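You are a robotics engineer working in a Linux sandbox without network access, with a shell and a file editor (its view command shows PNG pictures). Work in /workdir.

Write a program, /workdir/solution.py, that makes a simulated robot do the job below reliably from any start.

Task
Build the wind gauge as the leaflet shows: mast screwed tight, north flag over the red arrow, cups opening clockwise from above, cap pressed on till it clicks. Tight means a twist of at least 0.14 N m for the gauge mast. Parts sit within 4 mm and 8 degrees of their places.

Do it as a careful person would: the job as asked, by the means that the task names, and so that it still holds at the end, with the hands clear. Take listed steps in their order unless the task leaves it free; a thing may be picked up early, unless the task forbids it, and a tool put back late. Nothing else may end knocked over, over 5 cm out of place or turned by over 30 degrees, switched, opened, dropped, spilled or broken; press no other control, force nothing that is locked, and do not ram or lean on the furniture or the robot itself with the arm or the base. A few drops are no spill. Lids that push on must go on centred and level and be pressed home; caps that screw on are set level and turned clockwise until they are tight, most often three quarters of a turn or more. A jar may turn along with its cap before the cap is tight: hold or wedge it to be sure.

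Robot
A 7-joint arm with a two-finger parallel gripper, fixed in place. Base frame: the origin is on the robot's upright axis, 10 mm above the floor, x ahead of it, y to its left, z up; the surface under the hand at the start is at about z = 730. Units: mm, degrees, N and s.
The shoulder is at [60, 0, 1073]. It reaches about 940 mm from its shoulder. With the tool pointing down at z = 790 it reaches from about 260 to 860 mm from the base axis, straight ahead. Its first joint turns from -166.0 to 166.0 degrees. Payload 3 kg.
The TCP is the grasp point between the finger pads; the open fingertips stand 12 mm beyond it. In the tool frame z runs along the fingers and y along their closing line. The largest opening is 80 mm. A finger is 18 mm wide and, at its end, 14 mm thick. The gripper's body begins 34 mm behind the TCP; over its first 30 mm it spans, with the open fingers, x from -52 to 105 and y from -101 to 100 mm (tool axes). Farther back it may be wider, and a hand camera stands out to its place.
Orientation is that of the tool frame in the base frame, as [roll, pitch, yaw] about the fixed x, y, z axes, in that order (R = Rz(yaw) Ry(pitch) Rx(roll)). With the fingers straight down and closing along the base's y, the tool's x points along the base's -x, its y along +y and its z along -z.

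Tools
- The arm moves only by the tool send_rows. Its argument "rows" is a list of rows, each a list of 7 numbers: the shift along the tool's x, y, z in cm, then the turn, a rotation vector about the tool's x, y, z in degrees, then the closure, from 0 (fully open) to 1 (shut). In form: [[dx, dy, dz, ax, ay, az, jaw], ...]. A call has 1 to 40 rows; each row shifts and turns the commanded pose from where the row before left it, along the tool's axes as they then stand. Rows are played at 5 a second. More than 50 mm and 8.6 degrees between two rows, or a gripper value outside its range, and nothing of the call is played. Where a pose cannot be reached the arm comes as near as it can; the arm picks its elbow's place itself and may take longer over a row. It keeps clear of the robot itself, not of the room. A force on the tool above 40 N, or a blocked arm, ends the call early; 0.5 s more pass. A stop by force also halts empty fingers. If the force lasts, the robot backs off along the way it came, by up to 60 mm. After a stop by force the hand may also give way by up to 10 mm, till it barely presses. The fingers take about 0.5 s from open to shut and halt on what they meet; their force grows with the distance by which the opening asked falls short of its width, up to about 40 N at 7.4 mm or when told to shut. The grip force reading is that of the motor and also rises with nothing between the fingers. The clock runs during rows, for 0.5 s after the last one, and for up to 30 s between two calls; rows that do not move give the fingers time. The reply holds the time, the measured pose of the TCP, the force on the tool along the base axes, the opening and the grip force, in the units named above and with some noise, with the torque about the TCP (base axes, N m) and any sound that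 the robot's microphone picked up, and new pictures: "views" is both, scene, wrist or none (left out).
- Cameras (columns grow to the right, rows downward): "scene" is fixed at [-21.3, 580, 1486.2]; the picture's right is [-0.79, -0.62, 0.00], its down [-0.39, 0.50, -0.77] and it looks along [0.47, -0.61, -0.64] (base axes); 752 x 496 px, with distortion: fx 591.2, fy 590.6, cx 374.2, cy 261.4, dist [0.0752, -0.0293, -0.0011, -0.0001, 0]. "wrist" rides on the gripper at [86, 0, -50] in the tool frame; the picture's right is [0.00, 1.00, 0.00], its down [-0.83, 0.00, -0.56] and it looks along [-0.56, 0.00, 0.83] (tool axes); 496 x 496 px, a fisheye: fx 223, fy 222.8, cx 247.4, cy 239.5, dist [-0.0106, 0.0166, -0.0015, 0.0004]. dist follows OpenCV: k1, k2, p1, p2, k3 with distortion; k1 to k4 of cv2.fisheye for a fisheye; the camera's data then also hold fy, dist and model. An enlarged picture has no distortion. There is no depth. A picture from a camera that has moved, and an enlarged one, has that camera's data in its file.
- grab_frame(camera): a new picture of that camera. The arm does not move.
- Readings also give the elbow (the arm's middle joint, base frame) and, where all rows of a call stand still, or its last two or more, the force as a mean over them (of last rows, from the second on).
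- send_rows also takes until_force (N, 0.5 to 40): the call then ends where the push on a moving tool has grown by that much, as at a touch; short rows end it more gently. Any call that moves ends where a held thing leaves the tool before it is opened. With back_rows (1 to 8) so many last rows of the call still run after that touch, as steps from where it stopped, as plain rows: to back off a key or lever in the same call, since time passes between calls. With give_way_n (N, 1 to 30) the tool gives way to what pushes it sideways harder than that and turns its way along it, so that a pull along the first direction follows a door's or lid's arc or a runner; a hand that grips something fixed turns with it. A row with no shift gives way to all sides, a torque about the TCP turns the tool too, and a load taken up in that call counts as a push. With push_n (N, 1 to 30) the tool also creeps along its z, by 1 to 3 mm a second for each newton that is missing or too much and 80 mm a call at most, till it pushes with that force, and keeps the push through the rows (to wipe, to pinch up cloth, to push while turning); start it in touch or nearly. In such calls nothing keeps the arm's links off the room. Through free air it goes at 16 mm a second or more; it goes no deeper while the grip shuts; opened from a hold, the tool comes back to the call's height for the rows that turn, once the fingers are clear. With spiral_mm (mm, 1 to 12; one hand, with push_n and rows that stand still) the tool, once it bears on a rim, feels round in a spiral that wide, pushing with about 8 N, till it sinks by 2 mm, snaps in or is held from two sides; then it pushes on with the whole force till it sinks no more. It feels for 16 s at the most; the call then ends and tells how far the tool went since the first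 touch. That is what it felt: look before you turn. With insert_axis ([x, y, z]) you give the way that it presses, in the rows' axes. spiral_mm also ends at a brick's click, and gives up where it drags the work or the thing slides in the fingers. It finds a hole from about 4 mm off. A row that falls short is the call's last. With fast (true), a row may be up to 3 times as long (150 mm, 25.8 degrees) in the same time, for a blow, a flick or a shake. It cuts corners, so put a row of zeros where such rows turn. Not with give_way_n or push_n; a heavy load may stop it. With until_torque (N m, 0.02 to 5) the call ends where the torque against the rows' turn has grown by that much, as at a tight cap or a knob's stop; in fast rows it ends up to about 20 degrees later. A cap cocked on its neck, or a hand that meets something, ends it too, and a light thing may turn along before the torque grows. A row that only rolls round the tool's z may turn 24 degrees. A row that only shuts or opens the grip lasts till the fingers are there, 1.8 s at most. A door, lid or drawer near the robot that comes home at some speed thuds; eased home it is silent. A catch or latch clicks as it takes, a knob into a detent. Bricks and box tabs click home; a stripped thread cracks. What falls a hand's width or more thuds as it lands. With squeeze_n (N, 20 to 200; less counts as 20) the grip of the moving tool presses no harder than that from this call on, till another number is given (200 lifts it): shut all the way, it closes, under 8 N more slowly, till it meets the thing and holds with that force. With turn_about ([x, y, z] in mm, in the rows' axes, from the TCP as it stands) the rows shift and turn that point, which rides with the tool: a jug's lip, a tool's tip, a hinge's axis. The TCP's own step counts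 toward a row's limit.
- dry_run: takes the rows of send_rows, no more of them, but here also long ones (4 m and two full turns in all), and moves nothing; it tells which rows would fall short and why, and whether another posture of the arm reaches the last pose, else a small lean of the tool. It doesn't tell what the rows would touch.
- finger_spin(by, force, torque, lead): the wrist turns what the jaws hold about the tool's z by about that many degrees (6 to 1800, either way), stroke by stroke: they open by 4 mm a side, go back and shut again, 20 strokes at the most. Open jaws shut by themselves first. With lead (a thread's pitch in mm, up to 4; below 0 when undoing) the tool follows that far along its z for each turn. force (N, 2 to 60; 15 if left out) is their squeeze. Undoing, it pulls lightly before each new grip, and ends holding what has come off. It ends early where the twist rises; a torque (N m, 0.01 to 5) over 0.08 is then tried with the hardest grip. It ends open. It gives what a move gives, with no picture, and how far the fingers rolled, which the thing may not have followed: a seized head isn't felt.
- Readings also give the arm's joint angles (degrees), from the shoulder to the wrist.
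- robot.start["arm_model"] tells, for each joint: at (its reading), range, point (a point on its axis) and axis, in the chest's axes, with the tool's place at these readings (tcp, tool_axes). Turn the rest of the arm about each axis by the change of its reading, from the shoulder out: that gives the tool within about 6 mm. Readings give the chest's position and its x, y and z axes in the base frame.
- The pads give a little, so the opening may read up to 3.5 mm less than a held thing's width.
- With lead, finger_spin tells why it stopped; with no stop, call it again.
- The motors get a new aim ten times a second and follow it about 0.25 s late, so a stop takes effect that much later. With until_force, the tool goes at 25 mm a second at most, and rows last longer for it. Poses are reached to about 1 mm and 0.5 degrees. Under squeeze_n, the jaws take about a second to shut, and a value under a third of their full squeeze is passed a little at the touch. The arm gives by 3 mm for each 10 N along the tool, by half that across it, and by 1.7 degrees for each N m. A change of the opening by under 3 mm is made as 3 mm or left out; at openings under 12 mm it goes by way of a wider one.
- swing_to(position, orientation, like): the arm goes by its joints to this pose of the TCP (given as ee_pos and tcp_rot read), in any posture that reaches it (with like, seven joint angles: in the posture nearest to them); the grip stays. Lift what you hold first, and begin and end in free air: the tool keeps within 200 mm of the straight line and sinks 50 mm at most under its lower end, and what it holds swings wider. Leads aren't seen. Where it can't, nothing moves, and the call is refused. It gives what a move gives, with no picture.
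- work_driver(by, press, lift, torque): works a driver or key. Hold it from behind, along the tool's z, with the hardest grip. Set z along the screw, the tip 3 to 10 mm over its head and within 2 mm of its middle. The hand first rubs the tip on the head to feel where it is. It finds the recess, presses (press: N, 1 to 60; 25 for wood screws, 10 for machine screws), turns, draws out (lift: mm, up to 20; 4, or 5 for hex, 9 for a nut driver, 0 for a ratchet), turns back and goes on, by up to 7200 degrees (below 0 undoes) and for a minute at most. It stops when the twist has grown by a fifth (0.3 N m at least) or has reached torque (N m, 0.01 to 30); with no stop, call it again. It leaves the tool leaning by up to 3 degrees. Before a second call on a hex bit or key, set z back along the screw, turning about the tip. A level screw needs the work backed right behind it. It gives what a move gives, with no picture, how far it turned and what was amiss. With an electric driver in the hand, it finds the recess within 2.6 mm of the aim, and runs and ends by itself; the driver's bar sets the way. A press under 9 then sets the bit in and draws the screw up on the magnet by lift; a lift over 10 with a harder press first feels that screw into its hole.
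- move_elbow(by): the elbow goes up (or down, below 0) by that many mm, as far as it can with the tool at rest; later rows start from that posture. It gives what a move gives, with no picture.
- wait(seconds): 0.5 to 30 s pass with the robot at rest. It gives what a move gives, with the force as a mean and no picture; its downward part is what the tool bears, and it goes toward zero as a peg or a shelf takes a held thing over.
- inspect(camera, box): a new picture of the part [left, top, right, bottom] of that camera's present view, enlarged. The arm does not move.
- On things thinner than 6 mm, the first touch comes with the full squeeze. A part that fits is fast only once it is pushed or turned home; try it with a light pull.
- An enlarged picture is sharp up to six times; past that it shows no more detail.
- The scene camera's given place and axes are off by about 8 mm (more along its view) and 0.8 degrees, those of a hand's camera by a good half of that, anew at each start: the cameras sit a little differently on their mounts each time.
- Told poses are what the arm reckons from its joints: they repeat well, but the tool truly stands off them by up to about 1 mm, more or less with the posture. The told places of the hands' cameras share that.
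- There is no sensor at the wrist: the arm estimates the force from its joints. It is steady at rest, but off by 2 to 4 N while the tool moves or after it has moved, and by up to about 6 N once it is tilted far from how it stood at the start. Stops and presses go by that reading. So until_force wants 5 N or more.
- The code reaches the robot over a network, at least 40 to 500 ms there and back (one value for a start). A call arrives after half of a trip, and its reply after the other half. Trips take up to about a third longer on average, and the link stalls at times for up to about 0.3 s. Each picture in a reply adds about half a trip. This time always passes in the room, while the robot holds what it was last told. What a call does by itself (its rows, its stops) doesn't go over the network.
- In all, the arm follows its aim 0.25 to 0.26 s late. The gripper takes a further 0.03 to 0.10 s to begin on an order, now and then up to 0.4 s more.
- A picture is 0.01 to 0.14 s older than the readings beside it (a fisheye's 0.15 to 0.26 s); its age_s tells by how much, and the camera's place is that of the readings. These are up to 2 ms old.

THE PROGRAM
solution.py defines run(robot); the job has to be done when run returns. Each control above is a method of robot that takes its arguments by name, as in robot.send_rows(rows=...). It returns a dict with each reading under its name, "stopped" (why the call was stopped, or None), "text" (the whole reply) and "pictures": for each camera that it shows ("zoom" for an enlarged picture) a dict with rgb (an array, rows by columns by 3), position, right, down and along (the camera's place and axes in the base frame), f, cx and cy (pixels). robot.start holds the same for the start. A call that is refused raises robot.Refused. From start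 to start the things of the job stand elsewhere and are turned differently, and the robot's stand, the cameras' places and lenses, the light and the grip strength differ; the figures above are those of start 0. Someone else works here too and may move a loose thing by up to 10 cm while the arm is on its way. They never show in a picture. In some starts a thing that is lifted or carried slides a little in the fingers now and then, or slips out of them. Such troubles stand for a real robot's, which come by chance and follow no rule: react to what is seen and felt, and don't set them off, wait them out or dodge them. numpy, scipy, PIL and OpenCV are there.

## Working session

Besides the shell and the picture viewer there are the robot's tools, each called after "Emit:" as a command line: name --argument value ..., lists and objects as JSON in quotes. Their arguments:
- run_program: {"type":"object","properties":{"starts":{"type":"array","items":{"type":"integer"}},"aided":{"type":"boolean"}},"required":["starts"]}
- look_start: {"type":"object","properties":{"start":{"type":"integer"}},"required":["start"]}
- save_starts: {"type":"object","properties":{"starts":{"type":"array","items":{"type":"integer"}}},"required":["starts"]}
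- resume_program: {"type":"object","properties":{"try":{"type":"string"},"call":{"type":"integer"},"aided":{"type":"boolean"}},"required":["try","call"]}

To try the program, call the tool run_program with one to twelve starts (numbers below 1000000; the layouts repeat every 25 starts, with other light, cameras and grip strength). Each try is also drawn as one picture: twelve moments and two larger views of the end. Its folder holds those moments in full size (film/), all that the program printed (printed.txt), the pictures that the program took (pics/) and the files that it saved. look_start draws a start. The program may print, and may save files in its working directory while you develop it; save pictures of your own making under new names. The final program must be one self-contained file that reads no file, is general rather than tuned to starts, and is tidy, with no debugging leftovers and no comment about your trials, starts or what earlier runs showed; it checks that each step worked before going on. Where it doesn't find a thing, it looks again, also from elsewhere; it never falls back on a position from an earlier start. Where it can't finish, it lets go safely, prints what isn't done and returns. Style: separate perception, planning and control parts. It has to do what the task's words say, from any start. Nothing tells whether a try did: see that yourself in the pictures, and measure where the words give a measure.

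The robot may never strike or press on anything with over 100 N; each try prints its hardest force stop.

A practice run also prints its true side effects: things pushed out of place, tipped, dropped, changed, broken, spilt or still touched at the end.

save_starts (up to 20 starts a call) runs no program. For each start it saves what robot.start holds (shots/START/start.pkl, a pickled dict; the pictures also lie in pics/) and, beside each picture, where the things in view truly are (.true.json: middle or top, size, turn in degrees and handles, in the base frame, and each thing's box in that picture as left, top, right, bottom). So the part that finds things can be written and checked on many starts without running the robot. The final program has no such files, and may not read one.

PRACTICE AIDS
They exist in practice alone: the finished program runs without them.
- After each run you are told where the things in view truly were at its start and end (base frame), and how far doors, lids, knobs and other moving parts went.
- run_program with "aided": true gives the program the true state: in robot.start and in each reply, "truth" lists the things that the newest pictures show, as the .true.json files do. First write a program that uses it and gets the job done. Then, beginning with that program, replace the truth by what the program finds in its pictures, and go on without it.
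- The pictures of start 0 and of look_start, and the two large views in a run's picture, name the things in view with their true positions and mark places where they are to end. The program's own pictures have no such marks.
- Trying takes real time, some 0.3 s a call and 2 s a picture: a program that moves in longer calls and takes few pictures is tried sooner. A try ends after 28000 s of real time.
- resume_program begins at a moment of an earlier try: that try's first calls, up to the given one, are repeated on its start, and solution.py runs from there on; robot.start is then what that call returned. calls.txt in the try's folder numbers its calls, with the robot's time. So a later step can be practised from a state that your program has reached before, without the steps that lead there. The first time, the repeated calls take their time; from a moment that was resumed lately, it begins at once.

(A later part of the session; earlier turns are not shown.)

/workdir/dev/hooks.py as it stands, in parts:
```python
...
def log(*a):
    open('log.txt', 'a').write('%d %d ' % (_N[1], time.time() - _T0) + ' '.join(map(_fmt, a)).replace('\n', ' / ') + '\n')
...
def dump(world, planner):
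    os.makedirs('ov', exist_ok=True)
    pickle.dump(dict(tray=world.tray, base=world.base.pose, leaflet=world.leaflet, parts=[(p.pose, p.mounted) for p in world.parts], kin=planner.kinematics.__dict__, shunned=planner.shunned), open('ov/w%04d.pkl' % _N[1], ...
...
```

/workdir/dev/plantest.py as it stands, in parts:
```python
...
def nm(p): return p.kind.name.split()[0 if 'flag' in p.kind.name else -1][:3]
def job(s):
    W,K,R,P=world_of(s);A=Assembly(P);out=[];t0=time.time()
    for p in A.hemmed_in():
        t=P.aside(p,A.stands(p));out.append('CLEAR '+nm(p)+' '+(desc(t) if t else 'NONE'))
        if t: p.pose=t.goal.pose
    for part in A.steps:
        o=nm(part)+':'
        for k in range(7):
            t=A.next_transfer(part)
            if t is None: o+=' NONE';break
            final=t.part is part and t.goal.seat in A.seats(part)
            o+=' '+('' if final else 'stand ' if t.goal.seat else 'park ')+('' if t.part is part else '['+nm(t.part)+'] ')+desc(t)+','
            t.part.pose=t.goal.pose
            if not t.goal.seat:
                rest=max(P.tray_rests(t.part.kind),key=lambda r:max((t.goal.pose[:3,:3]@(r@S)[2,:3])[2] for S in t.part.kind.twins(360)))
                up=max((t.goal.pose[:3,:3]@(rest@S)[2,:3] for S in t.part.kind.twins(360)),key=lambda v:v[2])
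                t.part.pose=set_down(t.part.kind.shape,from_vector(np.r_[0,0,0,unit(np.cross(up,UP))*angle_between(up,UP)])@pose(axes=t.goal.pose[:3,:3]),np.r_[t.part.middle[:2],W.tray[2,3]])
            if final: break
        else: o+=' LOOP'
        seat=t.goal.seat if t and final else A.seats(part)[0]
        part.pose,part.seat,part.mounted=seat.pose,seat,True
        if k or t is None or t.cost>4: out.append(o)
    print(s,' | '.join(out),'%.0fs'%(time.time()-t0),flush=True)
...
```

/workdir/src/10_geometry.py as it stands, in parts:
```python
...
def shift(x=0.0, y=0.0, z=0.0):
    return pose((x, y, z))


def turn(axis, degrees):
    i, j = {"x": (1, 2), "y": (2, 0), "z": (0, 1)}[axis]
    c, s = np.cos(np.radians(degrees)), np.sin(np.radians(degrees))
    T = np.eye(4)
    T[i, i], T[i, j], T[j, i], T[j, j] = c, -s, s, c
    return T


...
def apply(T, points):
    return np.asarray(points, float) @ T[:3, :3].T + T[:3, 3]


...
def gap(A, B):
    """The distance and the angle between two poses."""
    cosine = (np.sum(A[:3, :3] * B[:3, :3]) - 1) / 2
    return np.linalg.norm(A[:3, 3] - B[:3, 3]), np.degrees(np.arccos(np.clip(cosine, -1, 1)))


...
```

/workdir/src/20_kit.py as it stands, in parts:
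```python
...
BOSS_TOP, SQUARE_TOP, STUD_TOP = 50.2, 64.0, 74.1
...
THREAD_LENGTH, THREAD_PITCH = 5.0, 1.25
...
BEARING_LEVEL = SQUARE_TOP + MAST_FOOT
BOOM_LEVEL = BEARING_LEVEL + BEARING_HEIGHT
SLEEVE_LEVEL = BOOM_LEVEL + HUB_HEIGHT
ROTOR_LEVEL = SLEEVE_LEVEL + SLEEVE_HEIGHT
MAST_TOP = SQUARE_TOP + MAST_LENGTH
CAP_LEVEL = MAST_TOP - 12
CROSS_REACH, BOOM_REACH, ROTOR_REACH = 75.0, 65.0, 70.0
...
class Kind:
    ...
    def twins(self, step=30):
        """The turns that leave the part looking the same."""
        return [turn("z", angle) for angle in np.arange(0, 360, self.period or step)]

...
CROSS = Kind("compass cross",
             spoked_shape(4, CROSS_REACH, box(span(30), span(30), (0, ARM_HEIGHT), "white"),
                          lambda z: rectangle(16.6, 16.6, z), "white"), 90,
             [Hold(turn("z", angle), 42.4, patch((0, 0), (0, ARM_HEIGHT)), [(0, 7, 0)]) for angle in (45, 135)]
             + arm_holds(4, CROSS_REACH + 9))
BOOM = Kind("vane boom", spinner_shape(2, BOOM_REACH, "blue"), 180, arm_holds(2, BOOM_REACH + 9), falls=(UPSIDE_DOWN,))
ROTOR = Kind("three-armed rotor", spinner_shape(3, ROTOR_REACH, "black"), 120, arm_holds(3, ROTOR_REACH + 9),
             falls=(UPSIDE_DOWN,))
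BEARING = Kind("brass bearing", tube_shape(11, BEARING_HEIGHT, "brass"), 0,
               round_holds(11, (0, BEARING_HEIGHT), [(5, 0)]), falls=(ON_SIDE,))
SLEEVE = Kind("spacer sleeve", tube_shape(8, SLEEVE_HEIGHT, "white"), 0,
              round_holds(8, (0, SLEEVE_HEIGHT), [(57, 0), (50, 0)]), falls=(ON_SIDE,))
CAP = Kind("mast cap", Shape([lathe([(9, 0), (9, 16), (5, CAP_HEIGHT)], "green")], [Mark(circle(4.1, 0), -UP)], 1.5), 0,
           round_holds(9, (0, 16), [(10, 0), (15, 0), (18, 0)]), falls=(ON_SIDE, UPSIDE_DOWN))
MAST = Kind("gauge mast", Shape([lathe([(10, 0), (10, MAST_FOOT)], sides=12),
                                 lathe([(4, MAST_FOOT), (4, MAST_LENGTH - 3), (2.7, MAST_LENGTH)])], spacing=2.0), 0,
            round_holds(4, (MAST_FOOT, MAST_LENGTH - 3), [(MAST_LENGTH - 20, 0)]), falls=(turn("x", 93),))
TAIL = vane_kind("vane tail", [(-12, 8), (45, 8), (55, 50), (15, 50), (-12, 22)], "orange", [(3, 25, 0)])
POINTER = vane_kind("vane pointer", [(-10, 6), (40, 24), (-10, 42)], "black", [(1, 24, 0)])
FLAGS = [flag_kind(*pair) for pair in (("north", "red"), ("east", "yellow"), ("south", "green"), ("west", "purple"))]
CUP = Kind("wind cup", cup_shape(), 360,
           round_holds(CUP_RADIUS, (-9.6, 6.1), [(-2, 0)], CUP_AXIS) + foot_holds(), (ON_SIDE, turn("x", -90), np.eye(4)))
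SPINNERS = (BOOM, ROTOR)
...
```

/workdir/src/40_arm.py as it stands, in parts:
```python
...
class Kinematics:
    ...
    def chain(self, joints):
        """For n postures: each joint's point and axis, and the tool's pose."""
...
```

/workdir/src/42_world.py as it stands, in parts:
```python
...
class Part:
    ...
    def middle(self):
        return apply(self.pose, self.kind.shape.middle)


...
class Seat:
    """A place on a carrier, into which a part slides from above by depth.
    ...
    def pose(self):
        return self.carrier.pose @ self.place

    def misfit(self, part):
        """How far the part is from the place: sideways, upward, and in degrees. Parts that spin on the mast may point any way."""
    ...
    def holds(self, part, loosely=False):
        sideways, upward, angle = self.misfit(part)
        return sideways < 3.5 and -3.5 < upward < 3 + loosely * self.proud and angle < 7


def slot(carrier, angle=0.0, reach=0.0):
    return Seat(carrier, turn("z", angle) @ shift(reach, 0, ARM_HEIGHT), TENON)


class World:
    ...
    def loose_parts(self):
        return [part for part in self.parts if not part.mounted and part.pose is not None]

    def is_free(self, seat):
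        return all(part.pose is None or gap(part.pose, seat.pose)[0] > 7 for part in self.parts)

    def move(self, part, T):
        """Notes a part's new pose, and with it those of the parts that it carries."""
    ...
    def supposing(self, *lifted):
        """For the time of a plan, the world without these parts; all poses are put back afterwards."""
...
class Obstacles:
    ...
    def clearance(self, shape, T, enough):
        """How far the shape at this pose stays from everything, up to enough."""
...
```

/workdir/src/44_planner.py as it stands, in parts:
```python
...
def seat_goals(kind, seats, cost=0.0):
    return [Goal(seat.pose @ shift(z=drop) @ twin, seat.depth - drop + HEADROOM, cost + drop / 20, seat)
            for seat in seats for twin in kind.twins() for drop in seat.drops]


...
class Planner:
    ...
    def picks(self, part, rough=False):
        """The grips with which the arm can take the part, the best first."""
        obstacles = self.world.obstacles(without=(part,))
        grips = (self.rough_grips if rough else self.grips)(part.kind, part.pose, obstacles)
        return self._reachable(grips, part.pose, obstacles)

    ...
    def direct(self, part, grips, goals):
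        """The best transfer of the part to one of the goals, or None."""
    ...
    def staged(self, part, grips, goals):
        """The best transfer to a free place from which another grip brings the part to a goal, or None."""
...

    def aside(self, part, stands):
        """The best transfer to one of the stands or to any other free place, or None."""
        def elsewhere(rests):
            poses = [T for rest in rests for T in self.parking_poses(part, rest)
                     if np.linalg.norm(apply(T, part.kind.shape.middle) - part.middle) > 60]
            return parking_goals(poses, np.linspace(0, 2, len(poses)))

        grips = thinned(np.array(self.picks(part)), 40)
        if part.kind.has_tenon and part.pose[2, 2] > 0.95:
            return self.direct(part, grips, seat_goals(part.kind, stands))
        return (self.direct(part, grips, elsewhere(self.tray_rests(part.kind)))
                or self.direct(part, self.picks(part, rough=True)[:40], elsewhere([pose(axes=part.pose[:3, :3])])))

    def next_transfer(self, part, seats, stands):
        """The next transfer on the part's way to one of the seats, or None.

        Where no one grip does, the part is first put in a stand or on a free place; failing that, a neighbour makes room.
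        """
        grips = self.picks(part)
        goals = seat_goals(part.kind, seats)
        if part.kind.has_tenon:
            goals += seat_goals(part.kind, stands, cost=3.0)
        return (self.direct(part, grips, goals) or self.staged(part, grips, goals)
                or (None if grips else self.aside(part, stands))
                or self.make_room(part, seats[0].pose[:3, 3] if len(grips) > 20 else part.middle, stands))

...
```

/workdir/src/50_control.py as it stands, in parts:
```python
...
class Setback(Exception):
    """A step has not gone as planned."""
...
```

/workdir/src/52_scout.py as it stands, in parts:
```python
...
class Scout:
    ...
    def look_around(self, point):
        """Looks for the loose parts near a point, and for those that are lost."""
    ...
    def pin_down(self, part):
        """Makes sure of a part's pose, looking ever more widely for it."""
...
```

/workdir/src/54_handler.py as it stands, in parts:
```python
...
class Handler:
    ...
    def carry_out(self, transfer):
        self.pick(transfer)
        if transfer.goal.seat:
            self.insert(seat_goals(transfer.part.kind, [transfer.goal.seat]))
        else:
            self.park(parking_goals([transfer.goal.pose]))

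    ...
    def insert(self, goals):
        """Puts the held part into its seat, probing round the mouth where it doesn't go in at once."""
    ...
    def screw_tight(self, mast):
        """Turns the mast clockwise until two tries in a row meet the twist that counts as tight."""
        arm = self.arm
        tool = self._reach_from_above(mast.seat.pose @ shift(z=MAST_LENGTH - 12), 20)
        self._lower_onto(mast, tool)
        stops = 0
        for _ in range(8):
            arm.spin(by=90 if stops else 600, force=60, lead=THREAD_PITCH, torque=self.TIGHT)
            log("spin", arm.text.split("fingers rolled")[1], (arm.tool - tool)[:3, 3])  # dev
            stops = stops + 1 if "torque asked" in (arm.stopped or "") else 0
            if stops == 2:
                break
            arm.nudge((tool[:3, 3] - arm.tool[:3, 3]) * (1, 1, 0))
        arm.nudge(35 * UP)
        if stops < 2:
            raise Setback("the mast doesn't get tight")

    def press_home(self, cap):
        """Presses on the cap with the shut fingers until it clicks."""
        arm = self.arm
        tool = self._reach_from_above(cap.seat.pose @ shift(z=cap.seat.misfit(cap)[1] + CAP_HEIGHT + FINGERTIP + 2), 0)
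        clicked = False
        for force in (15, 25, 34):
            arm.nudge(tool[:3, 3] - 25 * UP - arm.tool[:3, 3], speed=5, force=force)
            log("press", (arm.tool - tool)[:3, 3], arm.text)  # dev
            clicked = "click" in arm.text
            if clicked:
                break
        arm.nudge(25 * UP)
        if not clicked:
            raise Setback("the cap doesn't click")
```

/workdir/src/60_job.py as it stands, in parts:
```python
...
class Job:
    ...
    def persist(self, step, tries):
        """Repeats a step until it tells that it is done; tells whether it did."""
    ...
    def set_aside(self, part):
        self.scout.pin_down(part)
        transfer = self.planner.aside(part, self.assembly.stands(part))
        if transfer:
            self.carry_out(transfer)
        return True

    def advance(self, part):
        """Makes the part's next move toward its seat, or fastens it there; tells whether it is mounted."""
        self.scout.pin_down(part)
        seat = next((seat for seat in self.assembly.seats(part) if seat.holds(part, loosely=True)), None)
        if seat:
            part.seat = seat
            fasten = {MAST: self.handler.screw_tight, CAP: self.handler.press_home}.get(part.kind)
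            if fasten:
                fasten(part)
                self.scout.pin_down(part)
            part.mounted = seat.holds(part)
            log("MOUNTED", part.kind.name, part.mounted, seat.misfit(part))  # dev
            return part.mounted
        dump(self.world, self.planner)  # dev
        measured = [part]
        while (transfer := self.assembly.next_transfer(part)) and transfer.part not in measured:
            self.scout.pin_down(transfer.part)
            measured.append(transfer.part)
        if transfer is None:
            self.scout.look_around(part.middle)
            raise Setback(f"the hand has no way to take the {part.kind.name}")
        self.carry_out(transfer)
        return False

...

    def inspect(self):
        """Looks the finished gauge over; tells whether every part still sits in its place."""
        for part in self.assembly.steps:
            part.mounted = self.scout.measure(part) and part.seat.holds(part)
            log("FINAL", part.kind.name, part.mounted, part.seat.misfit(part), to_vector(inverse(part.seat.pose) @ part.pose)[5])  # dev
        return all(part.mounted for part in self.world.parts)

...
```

```bash
cd /workdir && cat > src/46_leaflet.py <<'EOF'


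# =============================================================================
# Planning: the steps of the leaflet
# =============================================================================

class Assembly:
    """Which part goes where, in the leaflet's order.

    A lying flag has to be brought in from the side, past an empty arm of the cross. So the
    south flag goes in last, from above, and is stood up in a holder while that can still be done.
    """

    def __init__(self, planner):
        self.planner, self.world = planner, planner.world
        base, cross, mast, boom, rotor = self.world.base, *map(self.world.part, (CROSS, MAST, BOOM, ROTOR))

        def on_mast(level, yaw=0.0, **more):
            return [Seat(mast, shift(z=level - SQUARE_TOP) @ turn("z", yaw), MAST_TOP - level, **more)]

        self.compass = {flag: slot(cross, -90 * k, CROSS_REACH) for k, flag in enumerate(FLAGS)}
        self.racks = [slot(holder) for holder in self.world.holders]
        seats = {CROSS: [Seat(base, shift(z=BOSS_TOP), SQUARE_TOP - BOSS_TOP)],
                 MAST: [Seat(base, shift(z=SQUARE_TOP), STUD_TOP - SQUARE_TOP, (THREAD_LENGTH,), THREAD_LENGTH)],
                 **{flag: [self.compass[flag]] for flag in (NORTH, WEST, EAST, SOUTH)},
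                 BEARING: on_mast(BEARING_LEVEL, drops=tuple(range(0, 49, 8))),
                 BOOM: on_mast(BOOM_LEVEL),
                 POINTER: [slot(boom, 180, BOOM_REACH)],
                 TAIL: [slot(boom, 0, BOOM_REACH)],
                 SLEEVE: on_mast(SLEEVE_LEVEL, drops=(0, 6, 12, 20)),
                 ROTOR: on_mast(ROTOR_LEVEL, yaw=90),
                 CUP: [slot(rotor, angle, ROTOR_REACH) for angle in (0, 120, 240)],
                 CAP: on_mast(CAP_LEVEL, drops=(4, 6), proud=6)}
        self.steps = {part: seats[kind] for kind in seats for part in self.world.parts if part.kind is kind}

    def seats(self, part):
        """The seats that are left for this part."""
        taken = [other.seat for other in self.world.parts if other.mounted and other is not part]
        return [seat for seat in self.steps[part] if seat not in taken]

    def _roomy(self, part, seats):
        """Those of the seats in which the part would touch nothing else."""
        def room(seat):
            obstacles = self.world.obstacles(without=(part, seat.carrier))
            return min(obstacles.clearance(part.kind.shape, seat.pose @ shift(z=4) @ twin, 4) for twin in part.kind.twins())

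        return [seat for seat in seats if room(seat) >= 4]

    def free_racks(self, part):
        """The three free holders that are farthest from the other loose flags."""
        flags = [other.middle for other in self.world.loose_parts() if other.kind in FLAGS and other is not part]
        return sorted(self._roomy(part, self.racks),
                      key=lambda seat: -min((np.linalg.norm(seat.pose[:3, 3] - flag) for flag in flags), default=0))[:3]

    def next_transfer(self, part, seats):
        stands = [seat for seat in self.compass.values() if seat not in (*seats, part.seat)] if part.kind in FLAGS else []
        goals = seat_goals(part.kind, seats) + seat_goals(part.kind, self._roomy(part, stands), cost=3.0)
        return self.planner.toward(part, goals) or self.make_room(part, goals)

    def aside(self, part):
        return self.planner.aside(part, [seat for seat in self.free_racks(part) if not seat.holds(part)])

    def make_room(self, part, goals):
        """The transfer that takes away the neighbour which is most in the part's way, or None."""
        def hindrance(other):
            corners = apply(other.pose, other.kind.shape.corners)
            distances = cdist(corners[:, :2], [part.middle[:2], goals[0].pose[:2, 3]]).min(axis=1)
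            return np.max(2 * (corners[:, 2] - self.world.tray[2, 3]) - distances)

        def blocks(other):
            with self.world.supposing(other):
                return self.planner.toward(part, goals) is not None

        others = sorted((other for other in self.world.loose_parts() if other is not part), key=hindrance, reverse=True)[:5]
        return next(filter(None, map(self.aside, itertools.chain(filter(blocks, others), others[:2]))), None)

    def hemmed_in(self):
        """The parts that lie so near the base that the growing gauge would keep the hand from them."""
        parts = []
        with self.world.supposing():
            for k, (part, seats) in enumerate(self.steps.items()):
                if part.pose is not None and np.linalg.norm((part.middle - self.world.base.middle)[:2]) < 160:
                    if len(self.planner.picks(part)) < 25:
                        parts.append(part)
                part.pose = seats[k % len(seats)].pose
        return parts
EOF
python3 - <<'EOF'
def sub(f,a,b,n=1):
    s=open(f).read(); assert a in s,(f,a); open(f,'w').write(s.replace(a,b) if n==0 else s.replace(a,b,n))
sub('src/20_kit.py','''("west", "purple"))]
''','''("west", "purple"))]
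NORTH, EAST, SOUTH, WEST = FLAGS
''')
p='src/44_planner.py'
s=open(p).read()
s=s[:s.index('    def next_transfer')]+'''    def toward(self, part, goals):
        """The next transfer on the part's way to a goal, or None. Where no one grip does, it is first laid down elsewhere."""
        grips = self.picks(part)
        return self.direct(part, grips, goals) or self.staged(part, grips, goals) or (self.aside(part) if len(grips) < 15 else None)
'''
s=s.replace('def aside(self, part, stands):','def aside(self, part, stands=()):')
open(p,'w').write(s)
sub('src/42_world.py','''    def is_free(self, seat):
        return all(part.pose is None or gap(part.pose, seat.pose)[0] > 7 for part in self.parts)

''','')
j='src/60_job.py'
sub(j,'self.planner.aside(part, self.assembly.stands(part))','self.assembly.aside(part)')
s=open(j).read()
a=s.index('    def advance'); b=s.index('    def inspect')
s=s[:a]+'''    def advance(self, part, seats):
        """Makes the next move on a measured part's way to one of the seats."""
        dump(self.world, self.planner)  # dev
        measured = [part]
        while (transfer := self.assembly.next_transfer(part, seats)) and transfer.part not in measured:
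            self.scout.pin_down(transfer.part)
            measured.append(transfer.part)
        if transfer is None:
            self.scout.look_around(part.middle)
            raise Setback(f"the hand has no way to take the {part.kind.name}")
        self.carry_out(transfer)

    def stand_up(self, flag):
        """Works toward having the flag stand in a holder; tells whether it does."""
        self.scout.pin_down(flag)
        if any(seat.holds(flag) for seat in self.assembly.racks + self.assembly.seats(flag)):
            return True
        self.advance(flag, self.assembly.free_racks(flag) or self.assembly.seats(flag))
        return False

    def mount(self, part):
        """Works toward having the part fast in its seat; tells whether it is."""
        self.scout.pin_down(part)
        seats = self.assembly.seats(part)
        seat = next((seat for seat in seats if seat.holds(part, loosely=True)), None)
        if seat is None:
            self.advance(part, seats)
            return False
        part.seat = seat
        fasten = {MAST: self.handler.screw_tight, CAP: self.handler.press_home}.get(part.kind)
        if fasten:
            fasten(part)
            self.scout.pin_down(part)
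        part.mounted = seat.holds(part)
        log("MOUNTED", part.kind.name, part.mounted, seat.misfit(part))  # dev
        return part.mounted

    def assemble(self):
        """Takes the leaflet's steps that are still open, in their order; tells whether all are done."""
        last_flag = self.world.part(SOUTH)
        for part in [part for part in self.assembly.steps if not part.mounted]:
            if part.kind is NORTH and not last_flag.mounted:
                self.persist(functools.partial(self.stand_up, last_flag), self.MOST_MOVES)
            if not self.persist(functools.partial(self.mount, part), self.MOST_MOVES):
                return False
        return True

'''+s[b:]
open(j,'w').write(s)
sub('src/54_handler.py','''        if stops < 2:
            raise Setback("the mast doesn't get tight")
''','''        if stops < 2:
            raise Setback("the mast doesn't get tight")
        mast.pose = mast.seat.pose
''')
sub('src/54_handler.py','''            raise Setback("the cap doesn't click")
''','''            raise Setback("the cap doesn't click")
        cap.pose = cap.seat.pose
''')
t='dev/plantest.py'
sub(t,'P.aside(p,A.stands(p))','A.aside(p)')
sub(t,'''    for part in A.steps:
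        o=nm(part)+':'
        for k in range(7):
            t=A.next_transfer(part)
''','''    order=[(p,False) for p in A.steps];order.insert(2,(W.part(SOUTH),True))
    for part,temp in order:
        o=nm(part)+':'
        if temp and any(x.holds(part) for x in A.racks): continue
        for k in range(7):
            seats=A.free_racks(part) if temp else A.seats(part)
            t=A.next_transfer(part,seats)
''')
sub(t,'t.goal.seat in A.seats(part)','t.goal.seat in seats')
sub(t,'t.part.pose=t.goal.pose\n','t.part.pose=t.goal.pose;t.part.seat=t.goal.seat\n')
sub(t,'seat.pose,seat,True','seat.pose,seat,not temp')
EOF
timeout 570 python3 -u dev/plantest.py
```

```text
2 CLEAR eas h0 c1 +0>+0 | CLEAR sle h3 c1 +0>+0 | sou: stand h0 c5 -20>+80, h1 c1 +0>+0, | nor: park h2 c13 +35>+5, h0 c5 +59>-40, | wes: park h2 c7 +40>+39, h0 c3 -24>+75, 25s
0 CLEAR eas R c4 +0>+0 | sou: stand h0 c5 -20>+79, h1 c1 +0>+0, | cup: park h7 c5 -1>+0, h8 c1 -19>+72, | cup: park h12 c6 +58>+74, h8 c1 -9>+81, 25s
3 sou: park h0 c6 +0>+0, stand h0 c5 -19>+80, h1 c1 +0>+0, | nor: park h0 c6 +0>+0, stand h0 c5 -19>+80, h1 c1 +0>+0, | wes: park R c5 +0>+0, stand h0 c7 -19>+79, h1 c1 +0>+0, | eas: park R c5 +30>+30, h0 c6 +35>-64, 29s
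8 sou: stand h0 c7 +40>-59, h1 c1 +0>+0, | nor: stand h0 c7 +40>-60, h1 c1 +0>+0, | wes: park h0 c4 +15>+0, h0 c2 -19>+80, | cup: park h9 c2 -1>+0, h8 c1 -9>+81, 25s
11 sou: stand h0 c6 -20>+79, h1 c1 +0>+0, | nor: park h0 c5 +0>+0, h0 c3 +50>-50, | wes: park R c4 +0>+0, h0 c2 -19>+80, 25s
13 sou: park h3 c11 +20>+19, stand h0 c5 -19>+80, h1 c1 +0>+0, | nor: park h2 c6 -10>+10, h0 c3 +45>-54, | wes: park h0 c5 +0>+0, h0 c2 -19>+80, | eas: park h0 c4 +15>+14, h0 c2 -19>+80, 27s
7 CLEAR eas h3 c4 -10>-9 | sou: h0 c4 +80>-27, | nor: park [sle] h3 c1 +0>+0, stand [sou] h1 c1 +0>+0, park [cup] h5 c2 -15>-14, stand [sou] h1 c1 +0>+0, stand [sou] h1 c1 +0>+0, stand [sou] h1 c1 +0>+0, stand [sou] h1 c1 +0>+0, LOOP | wes: stand [sou] h1 c1 +0>+0, stand [sou] h1 c1 +0>+0, stand [sou] h1 c1 +0>+0, stand [sou] h1 c1 +0>+0, stand [sou] h1 c1 +0>+0, stand [sou] h1 c1 +0>+0, stand [sou] h1 c1 +0>+0, LOOP | eas: park h0 c4 +9>+9, h0 c2 -19>+80, | cup: park h7 c3 +25>+33, h9 c2 +34>-66, 110s
17 sou: park h2 c7 +0>+0, stand h0 c5 -19>+80, h1 c1 -9>-9, | nor: park h3 c11 -25>-24, h0 c4 +59>-40, | wes: park R c4 +0>+0, stand h0 c6 -19>+79, h1 c1 +4>+4, | eas: park R c13 +39>+39, h0 c3 -24>+75, | cup: park h9 c7 -1>-1, park h5 c7 +0>+0, park h9 c7 +0>+0, park h9 c7 +0>+0, park h9 c7 +0>+0, park h9 c7 +0>+0, park h9 c7 +0>+0, LOOP | cup: park h7 c11 +45>+48, park h6 c7 +0>+0, park h9 c7 +0>+0, park h9 c7 +0>+0, park h9 c7 +0>+0, park h9 c7 +0>+0, park h9 c7 +0>+0, LOOP 78s
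14 sou: stand h0 c7 +35>-65, h1 c1 +0>+0, | nor: park h0 c7 -8>-17, stand h0 c5 -19>+80, h1 c1 +0>+0, | wes: park [cup] h9 c3 -5>-12, h0 c5 +45>-54, | eas: park [sle] h7 c1 +0>+0, park [cup] h8 c1 +0>-1, stand [sou] h1 c1 +0>+0, park [cap] h4 c1 +0>+0, stand [tai] h0 c0 +0>-3, stand [tai] h0 c1 +0>+0, stand [tai] h0 c1 +0>+0, LOOP | cup: park R c9 +59>+59, h9 c3 +55>-54, 104s
23 CLEAR eas R c4 +0>+0 | CLEAR sle h11 c1 +0>+0 | sou: park h0 c6 +0>+0, stand h0 c5 -19>+80, h1 c1 +0>+0, | nor: stand h0 c5 -20>+79, h1 c1 +0>+0, | wes: park h0 c4 +0>+0, h0 c2 -19>+80, | cup: park h12 c8 +25>+24, h7 c2 +50>-42, 31s
20 CLEAR eas h3 c4 +0>-1 | sou: park h2 c9 -10>-9, stand h0 c5 -19>+80, h1 c1 +0>+0, | nor: park h0 c6 +0>+0, stand h0 c5 -19>+80, h1 c1 +0>+0, | wes: park h3 c9 -5>-6, stand h0 c5 -19>+80, h1 c1 +0>+0, | cup: park [cap] h10 c1 +0>-1, park [cap] h5 c1 +0>+0, park [cap] h5 c1 +0>+0, park [cap] h5 c1 +0>+0, park [cap] h5 c1 +0>+0, park [cap] h5 c1 +0>+0, park [cap] h5 c1 +0>+0, LOOP 76s
24 CLEAR eas h2 c3 +20>+20 | CLEAR sle h1 c1 +0>+0 | sou: park h3 c11 +45>+45, stand h0 c5 -19>+80, h1 c1 +0>+0, | wes: h0 c5 +40>-60, | eas: h0 c6 +50>-50, | cup: park h6 c2 +0>+0, h9 c1 -9>+82, 29s
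```

```bash
cd /workdir && ls && wc -l src/*.py && cat dev/build.sh
```

```text
__pycache__
dev
pics
runs
shots
solution.py
src
start0
   242 src/10_geometry.py
   196 src/20_kit.py
   216 src/30_views.py
   238 src/32_search.py
    25 src/34_calibrate.py
    77 src/36_locate.py
   106 src/40_arm.py
   157 src/42_world.py
   395 src/44_planner.py
    86 src/46_leaflet.py
   158 src/50_control.py
   242 src/52_scout.py
   229 src/54_handler.py
   122 src/60_job.py
  2489 total
#!/bin/bash
# build.sh [final | extra dev file]
cd /workdir
if [ "$1" = final ]; then cat src/*.py | grep -v '# dev$' > solution.py; else cat src/*.py dev/hooks.py $1 > solution.py; fi
python3 -m py_compile solution.py
```

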